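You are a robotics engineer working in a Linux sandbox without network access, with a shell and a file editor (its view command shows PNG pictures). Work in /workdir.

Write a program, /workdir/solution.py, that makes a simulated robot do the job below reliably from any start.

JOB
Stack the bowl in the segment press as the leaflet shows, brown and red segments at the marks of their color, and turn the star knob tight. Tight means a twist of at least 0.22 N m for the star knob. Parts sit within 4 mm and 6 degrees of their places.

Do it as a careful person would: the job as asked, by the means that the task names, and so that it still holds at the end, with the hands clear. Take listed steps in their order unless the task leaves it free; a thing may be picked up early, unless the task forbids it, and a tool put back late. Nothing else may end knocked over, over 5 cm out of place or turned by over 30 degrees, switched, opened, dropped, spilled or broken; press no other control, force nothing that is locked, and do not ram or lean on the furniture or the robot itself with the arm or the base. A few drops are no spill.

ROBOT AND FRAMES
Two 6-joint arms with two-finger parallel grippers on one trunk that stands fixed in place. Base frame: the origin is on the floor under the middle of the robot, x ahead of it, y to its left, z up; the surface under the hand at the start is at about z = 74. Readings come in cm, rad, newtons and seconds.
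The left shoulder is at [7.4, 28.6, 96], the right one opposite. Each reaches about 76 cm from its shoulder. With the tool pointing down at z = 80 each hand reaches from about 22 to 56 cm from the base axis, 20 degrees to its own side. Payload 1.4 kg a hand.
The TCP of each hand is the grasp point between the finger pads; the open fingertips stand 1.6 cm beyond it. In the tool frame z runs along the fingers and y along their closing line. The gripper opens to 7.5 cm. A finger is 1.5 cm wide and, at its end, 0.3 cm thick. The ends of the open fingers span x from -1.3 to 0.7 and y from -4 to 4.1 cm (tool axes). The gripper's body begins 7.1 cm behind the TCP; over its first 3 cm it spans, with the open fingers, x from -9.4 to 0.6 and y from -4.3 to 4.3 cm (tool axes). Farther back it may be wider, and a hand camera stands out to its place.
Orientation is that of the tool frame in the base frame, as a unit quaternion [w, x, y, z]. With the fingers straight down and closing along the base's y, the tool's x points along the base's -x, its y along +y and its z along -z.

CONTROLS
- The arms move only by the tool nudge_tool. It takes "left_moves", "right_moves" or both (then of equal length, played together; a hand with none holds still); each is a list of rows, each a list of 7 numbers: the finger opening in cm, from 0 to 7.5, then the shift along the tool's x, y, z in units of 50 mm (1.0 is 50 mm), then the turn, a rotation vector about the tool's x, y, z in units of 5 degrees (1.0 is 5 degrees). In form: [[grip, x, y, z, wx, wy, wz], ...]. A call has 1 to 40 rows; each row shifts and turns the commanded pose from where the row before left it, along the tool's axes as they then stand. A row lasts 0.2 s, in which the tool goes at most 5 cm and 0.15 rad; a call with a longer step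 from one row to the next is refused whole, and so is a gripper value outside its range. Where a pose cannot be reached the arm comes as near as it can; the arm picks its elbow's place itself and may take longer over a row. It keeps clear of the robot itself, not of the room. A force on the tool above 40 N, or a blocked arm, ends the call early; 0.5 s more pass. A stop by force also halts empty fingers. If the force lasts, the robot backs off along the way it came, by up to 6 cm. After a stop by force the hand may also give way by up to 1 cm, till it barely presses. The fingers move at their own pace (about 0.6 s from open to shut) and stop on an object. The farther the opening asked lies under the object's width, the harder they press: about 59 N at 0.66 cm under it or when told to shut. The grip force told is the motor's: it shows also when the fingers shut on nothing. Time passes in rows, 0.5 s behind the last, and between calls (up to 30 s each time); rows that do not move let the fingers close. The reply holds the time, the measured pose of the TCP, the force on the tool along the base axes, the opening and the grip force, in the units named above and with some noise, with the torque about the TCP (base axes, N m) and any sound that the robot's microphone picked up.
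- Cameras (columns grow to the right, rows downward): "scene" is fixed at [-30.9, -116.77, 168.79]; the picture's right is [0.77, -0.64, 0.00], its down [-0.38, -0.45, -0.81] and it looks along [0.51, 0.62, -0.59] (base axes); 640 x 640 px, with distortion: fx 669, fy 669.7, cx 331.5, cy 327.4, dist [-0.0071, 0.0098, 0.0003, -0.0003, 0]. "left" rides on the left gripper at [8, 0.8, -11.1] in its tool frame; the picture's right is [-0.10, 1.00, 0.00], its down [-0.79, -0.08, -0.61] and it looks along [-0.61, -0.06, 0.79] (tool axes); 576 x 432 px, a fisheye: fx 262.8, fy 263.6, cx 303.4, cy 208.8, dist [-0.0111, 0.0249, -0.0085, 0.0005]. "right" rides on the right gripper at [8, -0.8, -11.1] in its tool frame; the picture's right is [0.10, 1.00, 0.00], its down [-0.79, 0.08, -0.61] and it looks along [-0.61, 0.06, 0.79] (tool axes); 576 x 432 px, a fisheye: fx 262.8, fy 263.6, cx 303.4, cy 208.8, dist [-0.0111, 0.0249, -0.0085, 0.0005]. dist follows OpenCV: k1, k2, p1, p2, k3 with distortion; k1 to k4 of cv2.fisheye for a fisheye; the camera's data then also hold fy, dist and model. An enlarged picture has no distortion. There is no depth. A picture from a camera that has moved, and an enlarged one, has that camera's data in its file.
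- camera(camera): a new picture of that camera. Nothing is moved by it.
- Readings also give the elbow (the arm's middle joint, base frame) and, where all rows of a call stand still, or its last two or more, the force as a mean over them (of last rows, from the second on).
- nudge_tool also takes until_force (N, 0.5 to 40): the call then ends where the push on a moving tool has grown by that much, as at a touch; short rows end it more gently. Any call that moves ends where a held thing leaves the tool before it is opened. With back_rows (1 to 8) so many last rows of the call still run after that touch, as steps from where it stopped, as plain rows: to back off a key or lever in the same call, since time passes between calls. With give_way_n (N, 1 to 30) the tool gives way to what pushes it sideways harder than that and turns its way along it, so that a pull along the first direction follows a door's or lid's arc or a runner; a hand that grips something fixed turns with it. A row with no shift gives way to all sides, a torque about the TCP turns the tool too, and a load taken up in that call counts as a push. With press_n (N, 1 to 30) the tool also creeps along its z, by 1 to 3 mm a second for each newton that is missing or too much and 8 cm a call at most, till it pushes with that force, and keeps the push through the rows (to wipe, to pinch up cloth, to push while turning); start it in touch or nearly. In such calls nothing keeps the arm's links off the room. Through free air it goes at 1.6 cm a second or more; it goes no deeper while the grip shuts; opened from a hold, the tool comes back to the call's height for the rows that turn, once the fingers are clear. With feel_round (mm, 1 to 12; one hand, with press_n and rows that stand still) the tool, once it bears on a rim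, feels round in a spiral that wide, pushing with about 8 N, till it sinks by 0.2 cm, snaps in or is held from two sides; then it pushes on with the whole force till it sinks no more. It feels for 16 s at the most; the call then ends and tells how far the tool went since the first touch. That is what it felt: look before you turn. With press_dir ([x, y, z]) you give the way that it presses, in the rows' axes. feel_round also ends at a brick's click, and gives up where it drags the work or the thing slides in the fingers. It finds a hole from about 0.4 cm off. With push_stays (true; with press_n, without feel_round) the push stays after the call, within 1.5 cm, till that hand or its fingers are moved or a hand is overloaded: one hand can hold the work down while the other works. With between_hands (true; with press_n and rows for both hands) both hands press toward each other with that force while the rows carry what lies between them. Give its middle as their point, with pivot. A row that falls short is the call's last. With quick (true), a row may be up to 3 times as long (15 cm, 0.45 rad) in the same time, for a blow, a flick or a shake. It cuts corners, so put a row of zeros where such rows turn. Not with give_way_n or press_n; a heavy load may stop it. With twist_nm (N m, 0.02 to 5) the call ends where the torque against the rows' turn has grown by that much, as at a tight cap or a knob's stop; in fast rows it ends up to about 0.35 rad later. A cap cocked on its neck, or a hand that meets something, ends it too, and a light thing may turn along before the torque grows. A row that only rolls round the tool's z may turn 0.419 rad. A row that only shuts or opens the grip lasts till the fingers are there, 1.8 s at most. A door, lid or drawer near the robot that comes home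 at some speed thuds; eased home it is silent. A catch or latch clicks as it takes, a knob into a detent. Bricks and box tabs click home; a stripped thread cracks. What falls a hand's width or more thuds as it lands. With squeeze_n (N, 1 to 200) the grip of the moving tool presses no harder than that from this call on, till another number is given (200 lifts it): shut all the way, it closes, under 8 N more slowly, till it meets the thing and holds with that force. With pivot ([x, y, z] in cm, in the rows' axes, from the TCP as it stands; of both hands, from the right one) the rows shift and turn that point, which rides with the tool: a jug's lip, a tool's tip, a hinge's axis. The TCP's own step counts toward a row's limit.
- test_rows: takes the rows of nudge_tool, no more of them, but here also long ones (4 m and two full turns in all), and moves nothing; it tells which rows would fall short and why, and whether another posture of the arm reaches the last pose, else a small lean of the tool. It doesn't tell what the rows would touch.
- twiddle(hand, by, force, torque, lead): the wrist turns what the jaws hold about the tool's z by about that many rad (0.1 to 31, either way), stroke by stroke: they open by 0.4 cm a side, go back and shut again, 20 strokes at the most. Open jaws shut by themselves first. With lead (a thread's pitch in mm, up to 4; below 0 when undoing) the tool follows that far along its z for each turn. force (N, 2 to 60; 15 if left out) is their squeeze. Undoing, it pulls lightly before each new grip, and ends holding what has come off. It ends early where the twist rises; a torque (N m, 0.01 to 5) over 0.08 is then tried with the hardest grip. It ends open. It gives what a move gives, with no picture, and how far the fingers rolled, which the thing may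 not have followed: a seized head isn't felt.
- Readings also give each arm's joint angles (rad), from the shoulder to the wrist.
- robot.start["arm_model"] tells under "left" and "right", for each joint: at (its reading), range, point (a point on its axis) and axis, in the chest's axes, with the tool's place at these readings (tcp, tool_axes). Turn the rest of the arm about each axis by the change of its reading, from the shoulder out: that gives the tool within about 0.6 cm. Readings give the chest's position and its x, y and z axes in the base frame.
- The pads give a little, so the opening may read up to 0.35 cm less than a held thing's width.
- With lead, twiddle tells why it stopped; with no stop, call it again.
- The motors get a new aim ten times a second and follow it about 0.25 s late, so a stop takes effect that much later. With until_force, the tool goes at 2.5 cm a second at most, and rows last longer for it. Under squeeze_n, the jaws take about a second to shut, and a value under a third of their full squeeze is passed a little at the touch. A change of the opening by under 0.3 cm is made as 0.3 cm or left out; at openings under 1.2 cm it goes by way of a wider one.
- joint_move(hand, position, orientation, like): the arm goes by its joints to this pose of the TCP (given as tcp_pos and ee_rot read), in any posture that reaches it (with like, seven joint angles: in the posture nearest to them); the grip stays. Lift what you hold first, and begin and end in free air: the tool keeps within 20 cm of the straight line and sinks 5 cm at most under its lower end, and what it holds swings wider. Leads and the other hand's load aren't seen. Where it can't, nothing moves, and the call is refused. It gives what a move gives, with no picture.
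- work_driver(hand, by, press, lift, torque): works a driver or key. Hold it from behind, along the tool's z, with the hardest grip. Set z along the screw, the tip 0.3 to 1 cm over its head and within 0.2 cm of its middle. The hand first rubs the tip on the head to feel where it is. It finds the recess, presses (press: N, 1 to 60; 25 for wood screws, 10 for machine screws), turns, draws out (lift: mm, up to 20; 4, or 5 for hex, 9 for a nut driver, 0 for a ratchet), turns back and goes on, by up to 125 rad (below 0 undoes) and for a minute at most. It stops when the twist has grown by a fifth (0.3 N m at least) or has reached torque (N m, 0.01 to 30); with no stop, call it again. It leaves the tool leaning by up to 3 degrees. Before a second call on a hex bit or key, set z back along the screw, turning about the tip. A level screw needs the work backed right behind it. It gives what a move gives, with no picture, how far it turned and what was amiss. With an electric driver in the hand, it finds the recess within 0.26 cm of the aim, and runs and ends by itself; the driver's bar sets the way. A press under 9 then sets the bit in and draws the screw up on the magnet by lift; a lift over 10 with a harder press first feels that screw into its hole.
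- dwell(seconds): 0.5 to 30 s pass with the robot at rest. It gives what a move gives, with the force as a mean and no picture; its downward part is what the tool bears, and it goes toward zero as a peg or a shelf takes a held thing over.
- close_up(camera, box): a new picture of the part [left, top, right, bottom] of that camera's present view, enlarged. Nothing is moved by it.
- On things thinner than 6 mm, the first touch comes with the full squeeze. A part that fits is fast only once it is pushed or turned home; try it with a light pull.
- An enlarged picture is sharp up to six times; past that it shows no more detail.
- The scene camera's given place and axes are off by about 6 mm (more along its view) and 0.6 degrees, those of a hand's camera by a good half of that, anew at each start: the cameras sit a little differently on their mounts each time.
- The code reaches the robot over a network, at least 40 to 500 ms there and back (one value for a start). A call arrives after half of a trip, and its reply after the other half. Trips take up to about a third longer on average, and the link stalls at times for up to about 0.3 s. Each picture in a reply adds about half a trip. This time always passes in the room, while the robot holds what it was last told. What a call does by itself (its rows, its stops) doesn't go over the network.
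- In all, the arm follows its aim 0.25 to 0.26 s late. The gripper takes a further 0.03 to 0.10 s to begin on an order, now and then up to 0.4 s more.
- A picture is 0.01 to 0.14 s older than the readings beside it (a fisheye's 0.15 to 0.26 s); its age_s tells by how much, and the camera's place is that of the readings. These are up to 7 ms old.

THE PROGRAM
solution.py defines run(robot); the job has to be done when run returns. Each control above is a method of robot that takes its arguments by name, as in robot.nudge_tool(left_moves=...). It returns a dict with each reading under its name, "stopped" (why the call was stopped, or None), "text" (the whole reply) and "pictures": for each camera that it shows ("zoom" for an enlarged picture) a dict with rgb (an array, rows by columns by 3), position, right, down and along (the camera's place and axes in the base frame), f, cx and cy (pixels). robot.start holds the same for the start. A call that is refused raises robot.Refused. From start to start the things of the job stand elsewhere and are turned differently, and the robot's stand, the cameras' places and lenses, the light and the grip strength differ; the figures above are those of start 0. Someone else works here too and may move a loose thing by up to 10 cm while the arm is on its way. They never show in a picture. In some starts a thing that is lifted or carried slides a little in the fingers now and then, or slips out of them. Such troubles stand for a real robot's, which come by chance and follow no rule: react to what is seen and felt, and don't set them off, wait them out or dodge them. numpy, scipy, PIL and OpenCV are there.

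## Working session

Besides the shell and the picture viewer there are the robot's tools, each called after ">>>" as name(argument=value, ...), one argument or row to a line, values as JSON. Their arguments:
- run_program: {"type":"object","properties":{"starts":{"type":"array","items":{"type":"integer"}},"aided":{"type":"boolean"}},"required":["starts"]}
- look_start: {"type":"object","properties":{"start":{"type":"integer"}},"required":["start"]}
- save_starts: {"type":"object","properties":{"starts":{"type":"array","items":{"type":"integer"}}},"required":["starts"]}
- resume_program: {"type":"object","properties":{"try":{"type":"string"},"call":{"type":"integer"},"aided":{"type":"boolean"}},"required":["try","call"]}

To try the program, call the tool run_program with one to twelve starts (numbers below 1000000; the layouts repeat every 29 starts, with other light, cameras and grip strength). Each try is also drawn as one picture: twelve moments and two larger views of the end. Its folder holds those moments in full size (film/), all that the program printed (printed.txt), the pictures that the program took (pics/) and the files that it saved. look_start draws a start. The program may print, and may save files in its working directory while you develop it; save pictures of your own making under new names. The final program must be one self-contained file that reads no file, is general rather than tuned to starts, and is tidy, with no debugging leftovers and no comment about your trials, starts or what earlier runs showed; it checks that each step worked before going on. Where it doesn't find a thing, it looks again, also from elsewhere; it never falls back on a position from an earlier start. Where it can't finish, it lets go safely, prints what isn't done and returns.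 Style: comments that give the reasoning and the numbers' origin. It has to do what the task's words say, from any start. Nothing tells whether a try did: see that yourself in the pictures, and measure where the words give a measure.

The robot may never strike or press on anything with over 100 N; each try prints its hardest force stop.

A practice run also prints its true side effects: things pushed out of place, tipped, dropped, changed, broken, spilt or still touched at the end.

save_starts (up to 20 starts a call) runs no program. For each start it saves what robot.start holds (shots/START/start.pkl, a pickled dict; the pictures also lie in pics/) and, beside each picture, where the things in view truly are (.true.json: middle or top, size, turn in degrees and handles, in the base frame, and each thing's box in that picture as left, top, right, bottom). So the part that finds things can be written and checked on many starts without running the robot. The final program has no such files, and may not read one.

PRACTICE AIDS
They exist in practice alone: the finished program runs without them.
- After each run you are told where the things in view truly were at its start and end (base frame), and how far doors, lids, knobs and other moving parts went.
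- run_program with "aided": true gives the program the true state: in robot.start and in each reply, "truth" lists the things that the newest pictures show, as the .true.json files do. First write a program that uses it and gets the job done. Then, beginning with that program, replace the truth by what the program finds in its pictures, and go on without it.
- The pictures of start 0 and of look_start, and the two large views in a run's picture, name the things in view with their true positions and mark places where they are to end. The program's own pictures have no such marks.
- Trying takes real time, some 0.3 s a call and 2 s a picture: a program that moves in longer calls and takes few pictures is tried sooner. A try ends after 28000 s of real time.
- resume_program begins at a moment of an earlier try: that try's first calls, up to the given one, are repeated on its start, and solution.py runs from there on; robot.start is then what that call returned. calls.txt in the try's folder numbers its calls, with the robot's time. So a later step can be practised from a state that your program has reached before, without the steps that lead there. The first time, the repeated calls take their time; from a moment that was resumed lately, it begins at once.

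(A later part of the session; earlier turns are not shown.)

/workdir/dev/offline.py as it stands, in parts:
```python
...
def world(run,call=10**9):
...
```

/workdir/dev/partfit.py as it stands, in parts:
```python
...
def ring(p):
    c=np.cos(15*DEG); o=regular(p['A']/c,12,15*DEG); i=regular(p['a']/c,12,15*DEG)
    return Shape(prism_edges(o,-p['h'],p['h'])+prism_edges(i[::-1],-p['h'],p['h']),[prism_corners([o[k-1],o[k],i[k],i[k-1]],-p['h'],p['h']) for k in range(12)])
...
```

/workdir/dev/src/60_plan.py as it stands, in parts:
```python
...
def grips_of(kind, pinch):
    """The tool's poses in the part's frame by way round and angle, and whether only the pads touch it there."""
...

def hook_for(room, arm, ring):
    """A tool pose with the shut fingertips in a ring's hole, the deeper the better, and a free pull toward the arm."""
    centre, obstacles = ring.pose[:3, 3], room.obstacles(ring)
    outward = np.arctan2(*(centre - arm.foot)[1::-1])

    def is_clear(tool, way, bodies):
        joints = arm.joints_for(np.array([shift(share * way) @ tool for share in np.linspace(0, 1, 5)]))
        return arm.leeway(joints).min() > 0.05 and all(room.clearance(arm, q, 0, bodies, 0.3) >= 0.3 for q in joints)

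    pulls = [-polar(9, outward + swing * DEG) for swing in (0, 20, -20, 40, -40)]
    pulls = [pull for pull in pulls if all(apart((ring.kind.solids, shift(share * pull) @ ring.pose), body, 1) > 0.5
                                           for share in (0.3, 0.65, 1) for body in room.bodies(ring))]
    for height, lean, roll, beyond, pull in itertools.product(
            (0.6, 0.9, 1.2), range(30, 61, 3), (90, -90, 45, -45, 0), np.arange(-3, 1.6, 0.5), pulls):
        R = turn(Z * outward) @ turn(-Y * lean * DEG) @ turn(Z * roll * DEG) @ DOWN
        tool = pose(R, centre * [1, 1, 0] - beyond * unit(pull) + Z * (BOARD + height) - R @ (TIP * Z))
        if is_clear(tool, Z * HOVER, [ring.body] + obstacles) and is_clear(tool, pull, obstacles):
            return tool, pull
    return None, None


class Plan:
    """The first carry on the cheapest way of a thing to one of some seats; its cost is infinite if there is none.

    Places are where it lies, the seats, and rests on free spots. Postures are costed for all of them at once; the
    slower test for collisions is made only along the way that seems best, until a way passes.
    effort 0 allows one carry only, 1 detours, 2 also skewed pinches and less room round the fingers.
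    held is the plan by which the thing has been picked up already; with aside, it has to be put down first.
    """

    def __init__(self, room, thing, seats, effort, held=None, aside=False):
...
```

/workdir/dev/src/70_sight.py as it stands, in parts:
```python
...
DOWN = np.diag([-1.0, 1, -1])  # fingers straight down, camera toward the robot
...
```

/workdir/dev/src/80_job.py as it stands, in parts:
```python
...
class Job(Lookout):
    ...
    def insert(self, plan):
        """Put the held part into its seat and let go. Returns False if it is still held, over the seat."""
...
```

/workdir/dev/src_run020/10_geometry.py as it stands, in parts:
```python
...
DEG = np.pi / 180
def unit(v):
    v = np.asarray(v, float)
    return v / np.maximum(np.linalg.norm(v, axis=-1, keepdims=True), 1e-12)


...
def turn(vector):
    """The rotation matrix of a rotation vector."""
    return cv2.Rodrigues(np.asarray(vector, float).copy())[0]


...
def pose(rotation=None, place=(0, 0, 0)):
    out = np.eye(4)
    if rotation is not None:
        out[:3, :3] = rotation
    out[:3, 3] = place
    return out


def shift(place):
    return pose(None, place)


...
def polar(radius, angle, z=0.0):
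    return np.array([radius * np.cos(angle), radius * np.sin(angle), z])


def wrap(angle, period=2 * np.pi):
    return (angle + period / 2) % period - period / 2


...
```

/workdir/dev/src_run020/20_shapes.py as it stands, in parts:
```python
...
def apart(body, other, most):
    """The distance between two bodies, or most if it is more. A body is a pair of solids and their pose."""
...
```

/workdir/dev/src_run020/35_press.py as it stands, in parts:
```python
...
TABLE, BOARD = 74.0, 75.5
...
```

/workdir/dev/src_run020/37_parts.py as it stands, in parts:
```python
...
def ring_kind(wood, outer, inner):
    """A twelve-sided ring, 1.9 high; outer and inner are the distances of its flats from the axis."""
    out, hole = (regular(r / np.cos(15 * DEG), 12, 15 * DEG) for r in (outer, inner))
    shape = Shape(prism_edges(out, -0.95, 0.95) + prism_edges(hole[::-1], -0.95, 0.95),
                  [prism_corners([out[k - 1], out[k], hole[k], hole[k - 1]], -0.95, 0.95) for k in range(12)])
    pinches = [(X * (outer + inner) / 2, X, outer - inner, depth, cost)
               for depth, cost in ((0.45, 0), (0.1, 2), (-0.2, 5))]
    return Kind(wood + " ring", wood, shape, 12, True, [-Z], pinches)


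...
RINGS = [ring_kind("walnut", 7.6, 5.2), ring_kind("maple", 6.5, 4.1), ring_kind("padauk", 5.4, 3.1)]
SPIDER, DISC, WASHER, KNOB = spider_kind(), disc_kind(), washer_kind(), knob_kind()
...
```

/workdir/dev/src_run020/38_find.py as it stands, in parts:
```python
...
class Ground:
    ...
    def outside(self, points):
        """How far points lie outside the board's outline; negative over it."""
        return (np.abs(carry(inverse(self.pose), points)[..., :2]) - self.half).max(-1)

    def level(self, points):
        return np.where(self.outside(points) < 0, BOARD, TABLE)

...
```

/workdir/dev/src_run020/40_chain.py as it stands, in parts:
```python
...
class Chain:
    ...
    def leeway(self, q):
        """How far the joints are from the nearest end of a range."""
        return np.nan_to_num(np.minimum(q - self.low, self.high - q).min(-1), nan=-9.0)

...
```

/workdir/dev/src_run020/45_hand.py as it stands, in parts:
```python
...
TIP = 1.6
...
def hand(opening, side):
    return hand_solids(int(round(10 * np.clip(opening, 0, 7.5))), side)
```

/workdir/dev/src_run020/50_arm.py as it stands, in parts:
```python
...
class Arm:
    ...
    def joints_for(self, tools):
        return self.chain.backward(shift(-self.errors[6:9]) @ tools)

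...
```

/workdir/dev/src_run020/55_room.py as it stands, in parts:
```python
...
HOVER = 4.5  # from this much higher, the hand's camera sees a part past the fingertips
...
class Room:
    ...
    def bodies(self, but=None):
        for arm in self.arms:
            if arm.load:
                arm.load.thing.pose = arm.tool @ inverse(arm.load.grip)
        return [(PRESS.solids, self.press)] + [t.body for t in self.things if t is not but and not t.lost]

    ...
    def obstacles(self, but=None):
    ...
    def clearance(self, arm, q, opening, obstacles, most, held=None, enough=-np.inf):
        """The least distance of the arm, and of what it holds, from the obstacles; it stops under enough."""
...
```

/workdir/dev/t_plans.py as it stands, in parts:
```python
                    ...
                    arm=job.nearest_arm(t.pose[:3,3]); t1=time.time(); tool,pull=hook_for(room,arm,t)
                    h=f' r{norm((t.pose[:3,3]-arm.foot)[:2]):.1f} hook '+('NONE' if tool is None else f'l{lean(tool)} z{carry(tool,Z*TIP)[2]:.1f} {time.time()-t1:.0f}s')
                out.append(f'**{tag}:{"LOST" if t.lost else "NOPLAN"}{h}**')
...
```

>>> run_program(
  starts=[42,51,52,53,55,56,57,30,31],
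  aided=true,
)

```text
start 42: the program ran to its end; ended at 87 s after 46 calls; force stops 0; side effects: none; picture: runs/021_start42/film.png
truly, at the start (base frame, cm): segment press middle [38.7, -20.0, 83.3], turned -90.0 degrees; maple segment middle [25.5, -6.3, 75.5], turned -62.0 degrees; walnut segment middle [30.4, 10.2, 76.6], turned 31.0 degrees; maple segment middle [31.5, 1.8, 76.6], turned -92.0 degrees; padauk segment middle [31.2, 25.5, 75.5], turned 178.0 degrees; maple segment middle [37.7, -5.0, 76.6], turned -89.0 degrees; walnut segment middle [38.5, 11.2, 76.6], turned -83.0 degrees; maple segment middle [37.7, 1.8, 76.6], turned -86.0 degrees; padauk segment middle [37.1, 17.2, 76.6], turned -40.0 degrees; maple segment middle [43.9, -5.0, 76.6], turned -94.0 degrees; walnut segment middle [45.9, 8.6, 76.6], turned -56.0 degrees; maple segment middle [43.9, 1.8, 76.6], turned -91.0 degrees; padauk segment middle [43.3, 22.3, 76.6], turned -76.0 degrees; centering spider middle [58.7, 11.3, 79.0], turned 48.0 degrees; large walnut ring middle [37.3, -40.0, 76.4], turned -90.0 degrees; middle maple ring middle [46.0, -59.2, 76.4], turned 122.0 degrees
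truly, at the end (base frame, cm): segment press middle [38.7, -20.0, 83.3], turned -90.0 degrees; maple segment middle [25.5, -6.3, 75.5], turned -62.0 degrees; walnut segment middle [30.4, 10.2, 76.6], turned 31.0 degrees; maple segment middle [31.5, 1.8, 76.6], turned -92.0 degrees; padauk segment middle [31.2, 25.5, 75.5], turned 178.0 degrees; maple segment middle [37.7, -5.0, 76.6], turned -89.0 degrees; walnut segment middle [38.5, 11.2, 76.6], turned -83.0 degrees; maple segment middle [37.7, 1.8, 76.6], turned -86.0 degrees; padauk segment middle [37.1, 17.2, 76.6], turned -40.0 degrees; maple segment middle [43.9, -5.0, 76.6], turned -94.0 degrees; walnut segment middle [45.9, 8.6, 76.6], turned -56.0 degrees; maple segment middle [43.9, 1.8, 76.6], turned -91.0 degrees; padauk segment middle [43.3, 22.3, 76.6], turned -76.0 degrees; centering spider middle [58.7, 11.3, 79.0], turned 48.0 degrees; large walnut ring middle [37.3, -40.0, 76.4], turned -90.0 degrees; middle maple ring middle [46.0, -59.2, 76.4], turned 122.0 degrees

start 51: the program ran to its end; ended at 85 s after 46 calls; force stops 0; side effects: none; picture: runs/021_start51/film.png
truly, at the start (base frame, cm): segment press middle [38.7, -20.0, 83.3], turned -90.0 degrees; maple segment middle [25.2, -6.5, 75.2], turned -77.0 degrees; walnut segment middle [25.9, 7.7, 75.2], turned 109.0 degrees; maple segment middle [31.5, 1.8, 76.6], turned -92.0 degrees; padauk segment middle [34.0, 17.4, 76.6], turned -155.0 degrees; maple segment middle [37.7, -5.0, 76.6], turned -89.0 degrees; walnut segment middle [37.7, 8.6, 76.6], turned -93.0 degrees; maple segment middle [37.7, 1.8, 76.6], turned -86.0 degrees; padauk segment middle [39.3, 19.8, 76.6], turned 70.0 degrees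; maple segment middle [43.9, -5.0, 76.6], turned -94.0 degrees; walnut segment middle [42.5, 7.3, 76.6], turned -103.0 degrees; maple segment middle [44.4, 0.6, 76.6], turned -170.0 degrees; padauk segment middle [45.5, 18.9, 76.6], turned 9.0 degrees; centering spider middle [61.3, 7.8, 79.0], turned 91.0 degrees; large walnut ring middle [37.3, -40.0, 76.4], turned -90.0 degrees; middle maple ring middle [45.0, -55.5, 76.4], turned -90.0 degrees
truly, at the end (base frame, cm): segment press middle [38.7, -20.0, 83.3], turned -90.0 degrees; maple segment middle [25.2, -6.5, 75.2], turned -77.0 degrees; walnut segment middle [25.9, 7.7, 75.2], turned 109.0 degrees; maple segment middle [31.5, 1.8, 76.6], turned -92.0 degrees; padauk segment middle [34.0, 17.4, 76.6], turned -155.0 degrees; maple segment middle [37.7, -5.0, 76.6], turned -89.0 degrees; walnut segment middle [37.7, 8.6, 76.6], turned -93.0 degrees; maple segment middle [37.7, 1.8, 76.6], turned -86.0 degrees; padauk segment middle [39.3, 19.8, 76.6], turned 70.0 degrees; maple segment middle [43.9, -5.0, 76.6], turned -94.0 degrees; walnut segment middle [42.5, 7.3, 76.6], turned -103.0 degrees; maple segment middle [44.4, 0.6, 76.6], turned -170.0 degrees; padauk segment middle [45.5, 18.9, 76.6], turned 9.0 degrees; centering spider middle [61.3, 7.8, 79.0], turned 91.0 degrees; large walnut ring middle [37.3, -40.0, 76.4], turned -90.0 degrees; middle maple ring middle [45.0, -55.5, 76.4], turned -90.0 degrees

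start 52: the program ran to its end; ended at 85 s after 45 calls; force stops 0; side effects: none; picture: runs/021_start52/film.png
truly, at the start (base frame, cm): segment press middle [38.7, -20.0, 83.3], turned -90.0 degrees; maple segment middle [24.9, -3.5, 75.5], turned -81.0 degrees; walnut segment middle [31.5, 8.6, 76.6], turned -88.0 degrees; maple segment middle [26.3, 0.2, 75.2], turned 100.0 degrees; padauk segment middle [34.9, 21.4, 76.6], turned -137.0 degrees; maple segment middle [37.7, -5.0, 76.6], turned -89.0 degrees; walnut segment middle [37.7, 8.6, 76.6], turned -93.0 degrees; maple segment middle [37.7, 1.8, 76.6], turned -86.0 degrees; padauk segment middle [37.7, 15.4, 76.6], turned -90.0 degrees; maple segment middle [43.9, -5.0, 76.6], turned -94.0 degrees; walnut segment middle [43.9, 8.6, 76.6], turned -87.0 degrees; maple segment middle [43.9, 1.8, 76.6], turned -91.0 degrees; padauk segment middle [42.5, 24.1, 76.1], turned 38.0 degrees; centering spider middle [57.9, 7.2, 79.0], turned 149.0 degrees; large walnut ring middle [37.3, -40.0, 76.4], turned -90.0 degrees; middle maple ring middle [45.0, -55.5, 76.4], turned -90.0 degrees
truly, at the end (base frame, cm): segment press middle [38.7, -20.0, 83.3], turned -90.0 degrees; maple segment middle [24.9, -3.5, 75.5], turned -81.0 degrees; walnut segment middle [31.5, 8.6, 76.6], turned -88.0 degrees; maple segment middle [26.3, 0.2, 75.2], turned 100.0 degrees; padauk segment middle [34.9, 21.4, 76.6], turned -137.0 degrees; maple segment middle [37.7, -5.0, 76.6], turned -89.0 degrees; walnut segment middle [37.7, 8.6, 76.6], turned -93.0 degrees; maple segment middle [37.7, 1.8, 76.6], turned -86.0 degrees; padauk segment middle [37.7, 15.4, 76.6], turned -90.0 degrees;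 maple segment middle [43.9, -5.0, 76.6], turned -94.0 degrees; walnut segment middle [43.9, 8.6, 76.6], turned -87.0 degrees; maple segment middle [43.9, 1.8, 76.6], turned -91.0 degrees; padauk segment middle [42.5, 24.1, 76.1], turned 38.0 degrees; centering spider middle [57.9, 7.2, 79.0], turned 149.0 degrees; large walnut ring middle [37.3, -40.0, 76.4], turned -90.0 degrees; middle maple ring middle [45.0, -55.5, 76.4], turned -90.0 degrees

start 53: the program ran to its end; ended at 83 s after 45 calls; force stops 0; side effects: none; picture: runs/021_start53/film.png
truly, at the start (base frame, cm): segment press middle [43.7, -20.0, 83.3], turned -90.0 degrees; maple segment middle [36.5, -5.0, 76.6], turned -95.0 degrees; walnut segment middle [31.1, 10.8, 75.2], turned -106.0 degrees; maple segment middle [36.5, 1.8, 76.6], turned -92.0 degrees; padauk segment middle [31.5, 14.9, 75.2], turned -95.0 degrees; maple segment middle [43.0, -3.2, 76.6], turned 161.0 degrees; walnut segment middle [42.7, 8.6, 76.6], turned -93.0 degrees; maple segment middle [42.7, 1.8, 76.6], turned -86.0 degrees; padauk segment middle [40.2, 21.3, 76.6], turned -136.0 degrees; maple segment middle [48.9, -5.0, 76.6], turned -94.0 degrees; walnut segment middle [47.4, 12.4, 76.6], turned 67.0 degrees; maple segment middle [48.9, 1.8, 76.6], turned -91.0 degrees; padauk segment middle [48.5, 21.4, 76.6], turned 69.0 degrees; centering spider middle [66.3, 5.7, 79.0], turned 171.0 degrees; large walnut ring middle [42.3, -40.0, 76.4], turned -90.0 degrees; middle maple ring middle [49.5, -63.7, 76.3], turned 119.0 degrees
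truly, at the end (base frame, cm): segment press middle [43.7, -20.0, 83.3], turned -90.0 degrees; maple segment middle [36.5, -5.0, 76.6], turned -95.0 degrees; walnut segment middle [31.1, 10.8, 75.2], turned -106.0 degrees; maple segment middle [36.5, 1.8, 76.6], turned -92.0 degrees; padauk segment middle [31.5, 14.9, 75.2], turned -95.0 degrees; maple segment middle [43.0, -3.2, 76.6], turned 161.0 degrees; walnut segment middle [42.7, 8.6, 76.6], turned -93.0 degrees; maple segment middle [42.7, 1.8, 76.6], turned -86.0 degrees; padauk segment middle [40.2, 21.3, 76.6], turned -136.0 degrees; maple segment middle [48.9, -5.0, 76.6], turned -94.0 degrees; walnut segment middle [47.4, 12.4, 76.6], turned 67.0 degrees; maple segment middle [48.9, 1.8, 76.6], turned -91.0 degrees; padauk segment middle [48.5, 21.4, 76.6], turned 69.0 degrees; centering spider middle [66.3, 5.7, 79.0], turned 171.0 degrees; large walnut ring middle [42.3, -40.0, 76.4], turned -90.0 degrees; middle maple ring middle [49.5, -63.7, 76.3], turned 119.0 degrees

start 55: the program ran to its end; ended at 90 s after 45 calls; force stops 0; side effects: none; picture: runs/021_start55/film.png
truly, at the start (base frame, cm): segment press middle [33.7, -25.0, 83.3], turned -90.0 degrees; maple segment middle [20.2, -14.1, 75.2], turned -29.0 degrees; walnut segment middle [24.2, 2.9, 76.6], turned 146.0 degrees; maple segment middle [26.5, -3.2, 76.6], turned -92.0 degrees; padauk segment middle [23.6, 11.2, 76.6], turned 56.0 degrees; maple segment middle [29.0, -9.9, 76.6], turned -75.0 degrees; walnut segment middle [30.6, 3.9, 76.6], turned 136.0 degrees; maple segment middle [32.7, -3.2, 76.6], turned -86.0 degrees; padauk segment middle [31.4, 21.1, 75.5], turned 152.0 degrees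; maple segment middle [40.8, -10.9, 76.6], turned -2.0 degrees; walnut segment middle [40.5, 4.4, 76.6], turned 145.0 degrees; maple segment middle [38.9, -3.2, 76.6], turned -91.0 degrees; padauk segment middle [38.9, 10.4, 76.6], turned -95.0 degrees; centering spider middle [50.0, -2.1, 79.0], turned -28.0 degrees; large walnut ring middle [32.3, -45.0, 76.4], turned -90.0 degrees; middle maple ring middle [40.0, -60.5, 76.4], turned -90.0 degrees
truly, at the end (base frame, cm): segment press middle [33.7, -25.0, 83.3], turned -90.0 degrees; maple segment middle [20.2, -14.1, 75.2], turned -29.0 degrees; walnut segment middle [24.2, 2.9, 76.6], turned 146.0 degrees; maple segment middle [26.5, -3.2, 76.6], turned -92.0 degrees; padauk segment middle [23.6, 11.2, 76.6], turned 56.0 degrees; maple segment middle [29.0, -9.9, 76.6], turned -75.0 degrees; walnut segment middle [30.6, 3.9, 76.6], turned 136.0 degrees; maple segment middle [32.7, -3.2, 76.6], turned -86.0 degrees; padauk segment middle [31.4, 21.1, 75.5], turned 152.0 degrees; maple segment middle [40.8, -10.9, 76.6], turned -2.0 degrees; walnut segment middle [40.5, 4.4, 76.6], turned 145.0 degrees; maple segment middle [38.9, -3.2, 76.6], turned -91.0 degrees; padauk segment middle [38.9, 10.4, 76.6], turned -95.0 degrees; centering spider middle [50.0, -2.1, 79.0], turned -28.0 degrees; large walnut ring middle [32.3, -45.0, 76.4], turned -90.0 degrees; middle maple ring middle [40.0, -60.5, 76.4], turned -90.0 degrees

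start 56: the program ran to its end; ended at 81 s after 45 calls; force stops 0; side effects: none; picture: runs/021_start56/film.png
truly, at the start (base frame, cm): segment press middle [38.7, -20.0, 83.3], turned -90.0 degrees; maple segment middle [32.0, -6.7, 76.6], turned 159.0 degrees; walnut segment middle [31.5, 8.6, 76.6], turned -88.0 degrees; maple segment middle [29.2, 3.1, 76.6], turned 59.0 degrees; padauk segment middle [30.2, 22.9, 76.6], turned -139.0 degrees; maple segment middle [37.8, -6.4, 76.6], turned -81.0 degrees; walnut segment middle [37.7, 8.6, 76.6], turned -93.0 degrees; maple segment middle [37.7, 1.8, 76.6], turned -86.0 degrees; padauk segment middle [38.4, 22.6, 76.6], turned -96.0 degrees; maple segment middle [43.9, -5.0, 76.6], turned -94.0 degrees; walnut segment middle [42.5, 6.5, 76.6], turned 166.0 degrees; maple segment middle [43.9, 1.8, 76.6], turned -91.0 degrees; padauk segment middle [44.2, 14.1, 76.6], turned -140.0 degrees; centering spider middle [52.9, 0.7, 79.0], turned 90.0 degrees; large walnut ring middle [37.3, -40.0, 76.4], turned -90.0 degrees; middle maple ring middle [45.0, -55.5, 76.4], turned -90.0 degrees
truly, at the end (base frame, cm): segment press middle [38.7, -20.0, 83.3], turned -90.0 degrees; maple segment middle [32.0, -6.7, 76.6], turned 159.0 degrees; walnut segment middle [31.5, 8.6, 76.6], turned -88.0 degrees; maple segment middle [29.2, 3.1, 76.6], turned 59.0 degrees; padauk segment middle [30.2, 22.9, 76.6], turned -139.0 degrees; maple segment middle [37.8, -6.4, 76.6], turned -81.0 degrees; walnut segment middle [37.7, 8.6, 76.6], turned -93.0 degrees; maple segment middle [37.7, 1.8, 76.6], turned -86.0 degrees; padauk segment middle [38.4, 22.6, 76.6], turned -96.0 degrees; maple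 segment middle [43.9, -5.0, 76.6], turned -94.0 degrees; walnut segment middle [42.5, 6.5, 76.6], turned 166.0 degrees; maple segment middle [43.9, 1.8, 76.6], turned -91.0 degrees; padauk segment middle [44.2, 14.1, 76.6], turned -140.0 degrees; centering spider middle [52.9, 0.7, 79.0], turned 90.0 degrees; large walnut ring middle [37.3, -40.0, 76.4], turned -90.0 degrees; middle maple ring middle [45.0, -55.5, 76.4], turned -90.0 degrees

start 57: the program ran to its end; ended at 98 s after 45 calls; force stops 0; side effects: none; picture: runs/021_start57/film.png
truly, at the start (base frame, cm): segment press middle [38.7, -20.0, 83.3], turned -90.0 degrees; maple segment middle [25.7, -2.1, 75.5], turned -97.0 degrees; walnut segment middle [31.5, 8.6, 76.6], turned -88.0 degrees; maple segment middle [31.5, 1.8, 76.6], turned -92.0 degrees; padauk segment middle [30.5, 18.2, 76.6], turned -63.0 degrees; maple segment middle [37.7, -5.0, 76.6], turned -89.0 degrees; walnut segment middle [37.7, 8.6, 76.6], turned -93.0 degrees; maple segment middle [37.7, 1.8, 76.6], turned -86.0 degrees; padauk segment middle [40.4, 18.9, 76.6], turned 102.0 degrees; maple segment middle [42.4, -3.5, 76.6], turned -21.0 degrees; walnut segment middle [43.9, 8.6, 76.6], turned -87.0 degrees; maple segment middle [43.9, 1.8, 76.6], turned -91.0 degrees; padauk segment middle [44.8, 18.2, 76.6], turned -81.0 degrees; centering spider middle [61.1, -16.6, 79.0], turned -116.0 degrees; large walnut ring middle [37.3, -40.0, 76.4], turned -90.0 degrees; middle maple ring middle [44.4, -63.8, 76.3], turned 94.0 degrees
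truly, at the end (base frame, cm): segment press middle [38.7, -20.0, 83.3], turned -90.0 degrees; maple segment middle [25.7, -2.1, 75.5], turned -97.0 degrees; walnut segment middle [31.5, 8.6, 76.6], turned -88.0 degrees; maple segment middle [31.5, 1.8, 76.6], turned -92.0 degrees; padauk segment middle [30.5, 18.2, 76.6], turned -63.0 degrees; maple segment middle [37.7, -5.0, 76.6], turned -89.0 degrees; walnut segment middle [37.7, 8.6, 76.6], turned -93.0 degrees; maple segment middle [37.7, 1.8, 76.6], turned -86.0 degrees; padauk segment middle [40.4, 18.9, 76.6], turned 102.0 degrees; maple segment middle [42.4, -3.5, 76.6], turned -21.0 degrees; walnut segment middle [43.9, 8.6, 76.6], turned -87.0 degrees; maple segment middle [43.9, 1.8, 76.6], turned -91.0 degrees; padauk segment middle [44.8, 18.2, 76.6], turned -81.0 degrees; centering spider middle [61.1, -16.6, 79.0], turned -116.0 degrees; large walnut ring middle [37.3, -40.0, 76.4], turned -90.0 degrees; middle maple ring middle [44.4, -63.8, 76.3], turned 94.0 degrees

start 30: the program ran to its end; ended at 85 s after 45 calls; force stops 0; side effects: none; picture: runs/021_start30/film.png
truly, at the start (base frame, cm): segment press middle [38.7, -20.0, 83.3], turned -90.0 degrees; maple segment middle [25.6, -4.8, 75.5], turned -109.0 degrees; walnut segment middle [29.8, 9.7, 76.6], turned 45.0 degrees; maple segment middle [31.5, -0.1, 76.6], turned -91.0 degrees; padauk segment middle [30.0, 15.6, 76.6], turned 150.0 degrees; maple segment middle [37.7, -5.0, 76.6], turned -89.0 degrees; walnut segment middle [35.8, 10.0, 76.6], turned -97.0 degrees; maple segment middle [36.8, 2.9, 76.6], turned 58.0 degrees; padauk segment middle [37.8, 22.7, 76.6], turned -34.0 degrees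; maple segment middle [42.9, -7.0, 76.6], turned -33.0 degrees; walnut segment middle [43.9, 8.6, 76.6], turned -87.0 degrees; maple segment middle [42.7, 1.7, 76.6], turned -79.0 degrees; padauk segment middle [43.9, 15.4, 76.6], turned -95.0 degrees; centering spider middle [53.7, 3.4, 79.0], turned 149.0 degrees; large walnut ring middle [37.3, -40.0, 76.4], turned -90.0 degrees; middle maple ring middle [43.5, -62.5, 76.4], turned -2.0 degrees
truly, at the end (base frame, cm): segment press middle [38.7, -20.0, 83.3], turned -90.0 degrees; maple segment middle [25.6, -4.8, 75.5], turned -109.0 degrees; walnut segment middle [29.8, 9.7, 76.6], turned 45.0 degrees; maple segment middle [31.5, -0.1, 76.6], turned -91.0 degrees; padauk segment middle [30.0, 15.6, 76.6], turned 150.0 degrees; maple segment middle [37.7, -5.0, 76.6], turned -89.0 degrees; walnut segment middle [35.8, 10.0, 76.6], turned -97.0 degrees; maple segment middle [36.8, 2.9, 76.6], turned 58.0 degrees; padauk segment middle [37.8, 22.7, 76.6], turned -34.0 degrees; maple segment middle [42.9, -7.0, 76.6], turned -33.0 degrees; walnut segment middle [43.9, 8.6, 76.6], turned -87.0 degrees; maple segment middle [42.7, 1.7, 76.6], turned -79.0 degrees; padauk segment middle [43.9, 15.4, 76.6], turned -95.0 degrees; centering spider middle [53.7, 3.4, 79.0], turned 149.0 degrees; large walnut ring middle [37.3, -40.0, 76.4], turned -90.0 degrees; middle maple ring middle [43.5, -62.5, 76.4], turned -2.0 degrees

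start 31: the program ran to its end; ended at 91 s after 45 calls; force stops 0; side effects: none; picture: runs/021_start31/film.png
truly, at the start (base frame, cm): segment press middle [38.7, -20.0, 83.3], turned -90.0 degrees; maple segment middle [33.0, -6.1, 76.6], turned 160.0 degrees; walnut segment middle [31.5, 8.6, 76.6], turned -88.0 degrees; maple segment middle [24.7, 2.8, 75.2], turned 73.0 degrees; padauk segment middle [35.8, 22.4, 76.6], turned -99.0 degrees; maple segment middle [37.7, -5.0, 76.6], turned -89.0 degrees; walnut segment middle [37.7, 8.6, 76.6], turned -93.0 degrees; maple segment middle [37.7, 1.8, 76.6], turned -86.0 degrees; padauk segment middle [37.7, 15.4, 76.6], turned -90.0 degrees; maple segment middle [44.6, -2.1, 76.6], turned 71.0 degrees; walnut segment middle [45.1, 13.3, 76.6], turned 38.0 degrees; maple segment middle [43.7, 4.1, 76.6], turned -2.0 degrees; padauk segment middle [42.8, 25.8, 75.2], turned 19.0 degrees; centering spider middle [57.1, 3.9, 79.0], turned -107.0 degrees; large walnut ring middle [31.1, -38.7, 76.4], turned 179.0 degrees; middle maple ring middle [44.6, -58.6, 76.4], turned -165.0 degrees
truly, at the end (base frame, cm): segment press middle [38.7, -20.0, 83.3], turned -90.0 degrees; maple segment middle [33.0, -6.1, 76.6], turned 160.0 degrees; walnut segment middle [31.5, 8.6, 76.6], turned -88.0 degrees; maple segment middle [24.7, 2.8, 75.2], turned 73.0 degrees; padauk segment middle [35.8, 22.4, 76.6], turned -99.0 degrees; maple segment middle [37.7, -5.0, 76.6], turned -89.0 degrees; walnut segment middle [37.7, 8.6, 76.6], turned -93.0 degrees; maple segment middle [37.7, 1.8, 76.6], turned -86.0 degrees; padauk segment middle [37.7, 15.4, 76.6], turned -90.0 degrees; maple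 segment middle [44.6, -2.1, 76.6], turned 71.0 degrees; walnut segment middle [45.1, 13.3, 76.6], turned 38.0 degrees; maple segment middle [43.7, 4.1, 76.6], turned -2.0 degrees; padauk segment middle [42.8, 25.8, 75.2], turned 19.0 degrees; centering spider middle [57.1, 3.9, 79.0], turned -107.0 degrees; large walnut ring middle [31.1, -38.7, 76.4], turned 179.0 degrees; middle maple ring middle [44.6, -58.6, 76.4], turned -165.0 degrees
```

```bash
cd /workdir/dev; for s in 42 51 52 53 55 56 57 30 31; do echo == $s; grep -v mount ../runs/021_start$s/trace.txt | grep -v END | cut -c1-420; done; python3 - <<'E'
from offline import *
for kind in RINGS:
    for p in kind.pinches:
        g,f=grips_of(kind,p); print(kind.name,p.depth,[int(wrap(a*5*DEG)/DEG) for a in np.flatnonzero(f[0]) if abs(wrap(a*5*DEG))<1.3])
job=world('20_48'); arm=job.arms[1]
for lean_ in range(20,64,5):
    out=[]
    for roll in (0,45,90):
        rs=np.arange(40,80,.25); R=turn(-Y*lean_*DEG)@turn(Z*roll*DEG)@DOWN
        ok=[r for r in rs if arm.leeway(arm.joints_for(np.array([pose(R,arm.foot*[1,1,0]+[r,0,z]) for z in(77.3,81.8)]))).min()>.06]
        out.append(max(ok) if ok else None)
    print(lean_,out)
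E
```

```text
== 42
  86.5 z21 press [ 37.1 -20.1  75.5] 90.9 board [ 46.8 -19.7] [20.1 43.4]
  86.5 z21 map wr[ 36 -40]t0 mr[ 45 -59]t0 pr[ 63 -58]t0 ss[55 11]t0 bd[ 56 -20]t0 ms[24 -6]t90 ms[35  2]t0 ms[30  2]t0 ms[42  2]t0 ms[42 -4]t1 ms[36 -4]t1 ws[37 12]t0 ws[44  9]t0 ws[29 11]t0 ps[35 18]t0 ps[41 23]t0 ps[29 26]t90 sk[ 28 -61]t0 ww[ 29 -52]t0
== 51
  85.0 z21 press [ 37.9 -19.6  75.5] 90.76 board [ 47.6 -19.6] [20.3 43.5]
  85.0 z21 map wr[ 37 -40]t0 mr[ 45 -55]t0 pr[ 70 -50]t12 ss[58  8]t0 bd[ 56 -53]t1 ms[24 -6]t90 ms[43  1]t1 ms[35  3]t0 ms[37 -4]t1 ms[43 -4]t1 ms[30  2]t0 ws[24  8]t89 ws[41  8]t0 ws[36  9]t0 ps[37 21]t0 ps[32 18]t0 ps[43 20]t0 sk[ 29 -60]t0 ww[ 32 -53]t1
== 52
  84.8 z21 press [ 39.8 -19.9  75.5] 90.5 board [ 49.9 -19.9] [20.4 43.5]
  84.8 z21 map wr[ 39 -40]t0 mr[ 46 -56]t1 pr[ 68 -58]t0 ss[59  8]t0 bd[ 64 -18]t1 ms[28  1]t90 ms[38  2]t1 ms[45  2]t0 ms[46 -4]t0 ms[39 -5]t1 ms[26 -3]t89 ws[32  9]t0 ws[45  9]t0 ws[39  9]t0 ps[43 25]t34 ps[35 22]t0 ps[38 16]t0 sk[ 31 -61]t0 ww[ 28 -51]t90
== 53
  82.8 z21 press [ 43.6 -19.5  75.5] 90.73 board [ 53.4 -19.3] [20.1 43.4]
  82.8 z21 map wr[ 42 -40]t0 mr[ 50 -63]t12 pr[ 76 -40]t11 ss[67  6]t0 bd[ 67 -15]t0 ms[36 -4]t0 ms[36  3]t0 ms[49  3]t1 ms[42  2]t1 ms[43 -2]t1 ms[49 -4]t1 ws[47 13]t0 ws[43  9]t0 ws[31 11]t90 ps[31 16]t90 ps[48 22]t0 ps[40 22]t0 sk[ 35 -62]t0 ww[ 34 -55]t1
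== 55
  90.2 z21 press [ 33.  -25.2  75.5] 89.39 board [ 43.  -25.5] [20.3 43.6]
  90.2 z21 map wr[ 32 -45]t0 mr[ 39 -61]t0 pr[ 56 -66]t0 ss[49 -1]t0 bd[ 54 -17]t1 ms[ 20 -14]t90 ms[32 -3]t1 ms[ 40 -11]t0 ms[26 -3]t1 ms[ 28 -10]t1 ms[39 -3]t1 ws[30  4]t0 ws[40  4]t0 ws[24  3]t0 ps[23 11]t0 ps[38 10]t0 ps[30 21]t90 sk[ 21 -70]t43 ww[ 26 -62]t1
== 56
  81.1 z21 press [ 39.1 -19.9  75.5] 90.41 board [ 49.1 -19.9] [20.3 43.4]
  81.1 z21 map wr[ 38 -40]t0 mr[ 46 -55]t0 pr[ 66 -59]t1 ss[53  0]t0 bd[ 56 -32]t1 ms[29  4]t0 ms[44  2]t0 ms[45 -4]t0 ms[39 -6]t0 ms[38  2]t0 ms[33 -6]t1 ws[32  9]t0 ws[38  9]t0 ws[43  7]t0 ps[38 23]t0 ps[44 15]t0 ps[30 24]t0 sk[ 27 -62]t48 ww[ 30 -53]t0
== 57
  98.0 z21 press [ 38.2 -20.7  75.5] 89.24 board [ 48.2 -20.8] [20.3 43.6]
  98.0 z21 map wr[ 37 -41]t0 mr[ 43 -65]t12 pr[ 66 -60]t0 ss[ 61 -16]t0 bd[ 64 -45]t0 ms[32  2]t0 ms[42 -4]t1 ms[26 -2]t90 ms[43  1]t1 ms[37  1]t1 ms[38 -5]t1 ws[31  8]t0 ws[37  8]t0 ws[44  8]t1 ps[30 18]t0 ps[44 18]t1 ps[40 19]t0 sk[ 28 -61]t0 ww[ 31 -54]t1
== 30
  85.2 z21 press [ 38.2 -19.8  75.5] 90.09 board [ 48.3 -19.7] [20.3 43.4]
  85.2 z21 map wr[ 37 -40]t0 mr[ 43 -62]t0 pr[ 64 -60]t0 ss[54  3]t0 bd[ 59 -17]t0 ms[36  3]t1 ms[42  2]t1 ms[25 -4]t89 ms[31  0]t0 ms[37 -5]t1 ms[43 -6]t1 ws[35 10]t0 ws[29 10]t1 ws[43  9]t1 ps[37 23]t0 ps[29 16]t1 ps[43 16]t0 sk[ 29 -61]t0 ww[ 28 -52]t1
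== 31
  90.5 z21 press [ 38.3 -20.4  75.5] 89.9 board [ 48.1 -20.3] [20.  43.2]
  90.5 z21 map wr[ 31 -39]t0 mr[ 44 -59]t0 pr[ 62 -60]t0 ss[57  5]t0 bd[ 55 -22]t0 ms[24  3]t90 ms[45 -2]t0 ms[38 -5]t1 ms[37  2]t0 ms[43  4]t0 ms[33 -6]t1 ws[31  9]t0 ws[37  9]t0 ws[45 13]t0 ps[35 22]t0 ps[37 15]t0 ps[42 26]t90 sk[ 31 -63]t0 ww[ 32 -55]t0
walnut ring 0.45 [0, -45, -39, -35, -29, -24, -19, -14, -9, -4]
walnut ring 0.1 [0, 4, 9, -39, -35, -29, -24, -19, -14, -9, -4]
walnut ring -0.2 [0, 4, 9, 15, -39, -35, -29, -24, -19, -14, -9, -4]
maple ring 0.45 [-35, -29, -24, -19, -14, -9]
maple ring 0.1 [0, -35, -29, -24, -19, -14, -9, -4]
maple ring -0.2 [0, -35, -29, -24, -19, -14, -9, -4]
padauk ring 0.45 []
padauk ring 0.1 [-24, -19, -14, -9]
padauk ring -0.2 [-24, -19, -14, -9, -4]
20 [np.float64(55.25), np.float64(56.25), np.float64(59.25)]
25 [np.float64(57.25), np.float64(58.5), np.float64(61.5)]
30 [np.float64(59.5), np.float64(60.5), np.float64(63.5)]
35 [np.float64(61.5), np.float64(62.75), np.float64(65.25)]
40 [np.float64(63.5), np.float64(64.5), np.float64(67.0)]
45 [np.float64(65.5), np.float64(66.5), np.float64(68.75)]
50 [np.float64(67.5), np.float64(68.25), np.float64(70.0)]
55 [np.float64(69.0), np.float64(69.75), np.float64(71.25)]
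60 [np.float64(70.5), np.float64(71.0), np.float64(72.25)]
```

```bash
cd /workdir/dev; python3 - <<'E'
def sub(path,old,new):
    s=open(path).read(); assert s.count(old)==1,(path,old,s.count(old)); open(path,'w').write(s.replace(old,new))
sub('src/37_parts.py','''    pinches = [(X * (outer + inner) / 2, X, outer - inner, depth, cost)
               for depth, cost in ((0.45, 0), (0.1, 2), (-0.2, 5))]
''','''    wall, width = X * (outer + inner) / 2, outer - inner
    pinches = [(wall, X, width, depth, cost) for depth, cost in ((0.45, 0), (0.1, 2), (-0.2, 5))]
    # A finger may be wider than a flat of the hole. Set in its middle, it bears evenly on the two next to it.
    pinches += [(wall + [-0.1, along, 0], X, width + 0.2, depth, cost)
                for along, depth, cost in ((0.2, 0.45, 1), (0.55, 0.45, 1), (0.75, 0.2, 2))]
''')
E
python3 - <<'E'
import os; os.chdir('/workdir/dev')
import sys; sys.path.insert(0,'.')
from offline import *
for kind in RINGS:
    for p in kind.pinches:
        g,f=grips_of(kind,p); print(kind.name,np.round(p.point,2),p.depth,[sorted(int(round(np.degrees(np.arcsin(-g[s,a,2,0])))) for a in np.flatnonzero(f[s]) if g[s,a,2,2]<-.3) for s in(0,1)])
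E
```

```text
walnut ring [6.4 0.  0. ] 0.45 [[0, 5, 10, 15, 20, 25, 30, 35, 40, 45], [0, 5, 10, 15, 20, 25, 30, 35, 40, 45]]
walnut ring [6.4 0.  0. ] 0.1 [[-10, -5, 0, 5, 10, 15, 20, 25, 30, 35, 40], [-10, -5, 0, 5, 10, 15, 20, 25, 30, 35, 40]]
walnut ring [6.4 0.  0. ] -0.2 [[-15, -10, -5, 0, 5, 10, 15, 20, 25, 30, 35, 40], [-15, -10, -5, 0, 5, 10, 15, 20, 25, 30, 35, 40]]
walnut ring [6.3 0.2 0. ] 0.45 [[-5, 0, 5, 10, 15, 20, 25, 30, 35, 40, 45, 50], [-5, 5, 10, 15, 20, 25, 30, 35, 40, 45, 50, 55]]
walnut ring [6.3  0.55 0.  ] 0.45 [[-15, -10, -5, 0, 5, 10, 15, 20, 25, 30, 35, 40, 45], [10, 15, 20, 25, 30, 35, 40, 45, 50, 55, 60]]
walnut ring [6.3  0.75 0.  ] 0.2 [[-20, -15, -10, -5, 0, 5, 10, 15, 20, 25, 30], [10, 15, 20, 25, 30, 35, 40, 45, 50, 55, 60]]
maple ring [5.3 0.  0. ] 0.45 [[10, 15, 20, 25, 30, 35], [10, 15, 20, 25, 30, 35]]
maple ring [5.3 0.  0. ] 0.1 [[0, 5, 10, 15, 20, 25, 30, 35], [0, 5, 10, 15, 20, 25, 30, 35]]
maple ring [5.3 0.  0. ] -0.2 [[0, 5, 10, 15, 20, 25, 30, 35], [0, 5, 10, 15, 20, 25, 30, 35]]
maple ring [5.2 0.2 0. ] 0.45 [[-5, 0, 5, 10, 15, 20, 25, 30, 35, 40], [0, 5, 10, 15, 20, 25, 30, 35, 40, 45, 50]]
maple ring [5.2  0.55 0.  ] 0.45 [[-5, 0, 5, 10, 15, 20, 25], [20, 25, 30, 35, 40, 45, 50, 55]]
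maple ring [5.2  0.75 0.  ] 0.2 [[-15, -10, -5, 0, 5, 10, 15, 20, 25], [15, 20, 25, 30, 35, 40, 45, 50, 55]]
padauk ring [4.25 0.   0.  ] 0.45 [[], []]
padauk ring [4.25 0.   0.  ] 0.1 [[10, 15, 20, 25], [10, 15, 20, 25]]
padauk ring [4.25 0.   0.  ] -0.2 [[5, 10, 15, 20, 25], [5, 10, 15, 20, 25]]
padauk ring [4.15 0.2  0.  ] 0.45 [[5, 10, 15, 20, 25, 30], [15, 20, 25, 30, 35, 40]]
padauk ring [4.15 0.55 0.  ] 0.45 [[-5, 0, 5, 10, 15], [30, 35, 40, 45]]
padauk ring [4.15 0.75 0.  ] 0.2 [[], [30, 35, 40, 45, 50]]
```

```bash
cd /workdir/dev; timeout 570 python3 t_plans.py only=ring 17_0 17_4 20_35 20_37 20_39 20_41 20_43 20_45 20_47 20_48 20_49 20_50 21_42 21_51 21_52 21_53 21_55 21_56 21_57 21_30 21_31
```

```text
17_0 **pr:NOPLAN r69.1 hook l45 z76.4 3s** 8s
17_4 pr:e0 c20 l40 p3 1s
20_35 **pr:NOPLAN r67.2 hook l39 z76.4 3s** 7s
20_37 **pr:NOPLAN r70.9 hook l51 z76.4 2s** 5s
20_39 **pr:NOPLAN r69.7 hook NONE** 9s
20_41 pr:e0 c17 l30 p3 1s
20_43  0s
20_45 pr:e0 c20 l40 p3 1s
20_47 pr:e0 c18 l35 p3 1s
20_48 pr:e1 c36 l33 p5 1s
20_49 pr:e0 c18 l35 p3 1s
20_50 pr:e0 c22 l45 p4 1s
21_42 pr:e0 c22 l40 p5 1s
21_51 **pr:NOPLAN r66.9 hook l42 z76.1 0s** 4s
21_52 **pr:NOPLAN r68.3 hook l54 z76.4 4s** 9s
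21_53 **pr:NOPLAN r70.8 hook NONE** 8s
21_55 pr:e0 c19 l35 p5 1s
21_56 pr:e0 c26 l45 p5 1s
21_57 pr:e0 c26 l50 p5 1s
21_30 pr:e0 c24 l45 p4 1s
21_31 pr:e0 c20 l40 p3 1s
```

```bash
cd /workdir/dev; cat > /tmp/t.py <<'E'
import sys; sys.path.insert(0,'/workdir/dev')
from offline import *
for run in ('20_39','21_53'):
    job=world(run); room=job.room; arm=job.arms[1]; ring=[t for t in room.things if t.kind is RINGS[2]][0]
    room.things=[t for t in room.things if t.kind in(RINGS[2],DISC,KNOB,WASHER)]
    c=ring.pose[:3,3]; print(run,c,ring.pose[:3,2],arm.errors[:9].round(3),room.ground.outside(c))
    outward=np.arctan2(*(c-arm.foot)[1::-1]); obs=room.obstacles(ring)
    for h in(.9,1.2,1.6,2.0):
      for lean in(42,48,54,60):
        row=[]
        for roll in(90,45,0):
            R = turn(Z * outward) @ turn(-Y * lean * DEG) @ turn(Z * roll * DEG) @ DOWN
            for b in np.arange(-3,3.1,.5):
                tool=pose(R,c*[1,1,0]+polar(b,outward)+Z*(BOARD+h)-R@(TIP*Z))
                d=apart((hand(0,'right'),tool),ring.body,1)
                if d>.3: break
            q=arm.joints_for(np.array([tool,shift(Z*HOVER)@tool]))
            row.append(f'b{b:4.1f} lee{arm.leeway(q).min():5.2f} obs{min(apart((hand(0,"right"),tool),o,2) for o in obs):4.1f}')
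        print(h,lean,' | '.join(row))
E
python3 /tmp/t.py
```

```text
20_39 [ 68.236 -61.297  76.492] [ 0.205 -0.099  0.974] [-0.006  0.005 -0.015 -0.027 -0.006  0.05  -0.726  0.027  0.362] -1.1516738894175447
0.9 42 b 2.0 lee-9.00 obs 0.6 | b 1.0 lee-9.00 obs 0.6 | b 0.5 lee-9.00 obs 0.5
0.9 48 b 3.0 lee-9.00 obs-0.1 | b 2.0 lee-9.00 obs 0.4 | b 1.0 lee-9.00 obs 0.4
0.9 54 b 3.0 lee-0.03 obs 0.0 | b 3.0 lee-9.00 obs 0.0 | b 1.5 lee-9.00 obs 0.4
0.9 60 b 3.0 lee 0.19 obs 0.2 | b 3.0 lee-0.02 obs 0.1 | b 2.5 lee-0.01 obs-0.7
1.2 42 b 1.5 lee-9.00 obs 0.8 | b 0.5 lee-9.00 obs 0.9 | b 0.0 lee-9.00 obs 0.8
1.2 48 b 2.0 lee-0.22 obs 0.5 | b 1.5 lee-9.00 obs 0.9 | b 0.5 lee-9.00 obs 0.7
1.2 54 b 3.0 lee-0.02 obs 0.2 | b 3.0 lee-9.00 obs-0.1 | b 1.0 lee-0.11 obs 0.7
1.2 60 b 3.0 lee 0.20 obs 0.2 | b 3.0 lee-0.01 obs-0.0 | b 2.0 lee 0.10 obs-0.7
1.6 42 b 0.5 lee-9.00 obs 1.6 | b 0.0 lee-9.00 obs 1.3 | b-0.5 lee-9.00 obs 1.2
1.6 48 b 1.0 lee 0.08 obs 1.2 | b 0.5 lee-9.00 obs 1.3 | b 0.0 lee-9.00 obs 1.1
1.6 54 b 2.0 lee 0.17 obs 0.7 | b 2.0 lee-0.27 obs 0.6 | b 0.5 lee 0.02 obs 1.1
1.6 60 b 3.0 lee 0.21 obs 0.1 | b 3.0 lee-0.00 obs-0.1 | b 1.0 lee 0.26 obs-0.4
2.0 42 b-0.5 lee-0.05 obs 2.0 | b-0.5 lee-9.00 obs 1.7 | b-0.5 lee-9.00 obs 1.6
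2.0 48 b 0.0 lee 0.23 obs 2.0 | b 0.0 lee-9.00 obs 1.7 | b-0.5 lee-9.00 obs 1.5
2.0 54 b 0.5 lee 0.37 obs 1.8 | b 0.5 lee 0.15 obs 1.6 | b 0.0 lee 0.11 obs 1.5
2.0 60 b 3.0 lee 0.21 obs 0.1 | b 2.0 lee 0.18 obs 0.6 | b 0.5 lee 0.32 obs-0.0
21_53 [ 76.158 -39.795  76.072] [0.187 0.009 0.982] [-0.001  0.001 -0.012 -0.038 -0.034 -0.048 -1.312  0.071  0.275] 2.3007879833484495
0.9 42 b 0.5 lee-9.00 obs 1.7 | b 0.5 lee-9.00 obs 1.6 | b-0.5 lee-9.00 obs 1.2
0.9 48 b 1.5 lee-9.00 obs 1.0 | b 1.0 lee-9.00 obs 1.4 | b 0.0 lee-9.00 obs 1.2
0.9 54 b 2.5 lee-9.00 obs 0.7 | b 2.0 lee-9.00 obs 0.6 | b 0.5 lee-9.00 obs 0.5
0.9 60 b 3.0 lee-0.28 obs 0.5 | b 3.0 lee-9.00 obs 0.1 | b 1.5 lee-9.00 obs-0.7
1.2 42 b 0.0 lee-9.00 obs 1.6 | b 0.0 lee-9.00 obs 1.4 | b-0.5 lee-9.00 obs 1.4
1.2 48 b 0.5 lee-9.00 obs 1.7 | b 0.5 lee-9.00 obs 1.4 | b 0.0 lee-9.00 obs 1.4
1.2 54 b 1.0 lee 0.02 obs 1.3 | b 1.0 lee-9.00 obs 1.0 | b 0.5 lee-9.00 obs 0.8
1.2 60 b 3.0 lee-0.24 obs 0.4 | b 2.5 lee-9.00 obs 0.4 | b 1.0 lee-0.09 obs-0.7
1.6 42 b-1.0 lee-9.00 obs 1.6 | b-1.0 lee-9.00 obs 1.3 | b-1.0 lee-9.00 obs 1.2
1.6 48 b-0.5 lee 0.01 obs 1.7 | b-0.5 lee-9.00 obs 1.4 | b-0.5 lee-9.00 obs 1.4
1.6 54 b 0.0 lee 0.20 obs 1.7 | b 0.5 lee-9.00 obs 1.6 | b-0.5 lee-9.00 obs 1.2
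1.6 60 b 1.5 lee 0.16 obs 1.1 | b 1.5 lee-0.09 obs 0.7 | b 0.0 lee 0.13 obs-0.4
2.0 42 b-1.5 lee-9.00 obs 1.7 | b-1.0 lee-9.00 obs 1.7 | b-1.0 lee-9.00 obs 1.6
2.0 48 b-1.5 lee 0.19 obs 1.8 | b-1.0 lee-9.00 obs 1.7 | b-1.0 lee-9.00 obs 1.5
2.0 54 b-1.0 lee 0.34 obs 2.0 | b-0.5 lee-0.01 obs 1.6 | b-1.0 lee-0.07 obs 1.5
2.0 60 b-0.5 lee 0.42 obs 2.0 | b 0.0 lee 0.21 obs 1.8 | b-0.5 lee 0.21 obs-0.0
```

```bash
cd /workdir/dev; python3 - <<'E'
s=open('src/60_plan.py').read()
a=s.index('def hook_for'); b=s.index('class Plan:')
s=s[:a]+'''def hook_for(room, arm, ring):
    """A tool pose with the shut fingertips in a ring's hole, the deeper the better, and a free pull toward the arm.

    A ring that leans on the board's edge comes level as it is drawn up, so the pull then sinks.
    """
    kind, centre, obstacles = ring.kind, ring.pose[:3, 3], room.obstacles(ring)
    outward, axis = np.arctan2(*(centre - arm.foot)[1::-1]), ring.pose[:3, 2] / ring.pose[2, 2]
    rim = centre[2] + kind.half + axis @ polar(0.7 * kind.radius, outward)  # the top of the near wall

    def is_free(pull):
        return room.ground.level(centre + 1.5 * pull) < rim - kind.half and all(
            apart((kind.solids, shift(share * pull) @ ring.pose), body, 1) > 0.5
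            for share in (0.3, 0.65, 1) for body in room.bodies(ring))

    def is_clear(tool, way, bodies):
        joints = arm.joints_for(np.array([shift(share * way) @ tool for share in np.linspace(0, 1, 5)]))
        return arm.leeway(joints).min() > 0.05 and all(room.clearance(arm, q, 0, bodies, 0.3) >= 0.3 for q in joints)

    pulls = list(filter(is_free, (-polar(9, outward + swing * DEG) for swing in (0, 20, -20, 40, -40))))
    for depth, lean, roll, beyond, pull in itertools.product(
            (1.3, 1.0, 0.7), range(30, 61, 3), (90, -90, 45, -45, 0), np.arange(-3, 2.1, 0.5), pulls):
        R = turn(Z * outward) @ turn(-Y * lean * DEG) @ turn(Z * roll * DEG) @ DOWN
        tool = pose(R, centre * [1, 1, 0] - beyond * unit(pull) + Z * (rim - depth) - R @ (TIP * Z))
        way = pull + Z * min(room.ground.level(centre + pull) + 0.9 + depth - rim, 0)
        if is_clear(tool, Z * HOVER, [ring.body] + obstacles) and is_clear(tool, way, obstacles):
            return tool, way
    return None, None


'''+s[b:]
open('src/60_plan.py','w').write(s)
E
sed -i 's/z{carry(tool,Z\*TIP)\[2\]:.1f}/z{carry(tool,Z*TIP)[2]:.1f} {pull.round(1)}/' t_plans.py
timeout 570 python3 t_plans.py only=padauk\ ring 17_0 20_35 20_37 20_39 21_51 21_52 21_53
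```

```text
17_0 **pr:NOPLAN r69.1 hook l42 z76.7 [-7.9  4.4 -0.3] 1s** 5s
20_35 **pr:NOPLAN r67.2 hook l36 z77.2 [-8.3  3.6 -0.8] 0s** 4s
20_37 **pr:NOPLAN r70.9 hook l51 z76.3 [-8.7 -2.5  0. ] 2s** 5s
20_39 **pr:NOPLAN r69.7 hook l48 z77.1 [-8.   4.  -0.7] 1s** 4s
21_51 **pr:NOPLAN r66.9 hook l39 z76.8 [-7.2  5.4 -0.4] 0s** 4s
21_52 **pr:NOPLAN r68.3 hook l45 z76.6 [-8.6 -2.5 -0.2] 1s** 5s
21_53 **pr:NOPLAN r70.8 hook l54 z76.8 [-6.   6.7 -0.4] 3s** 6s
```

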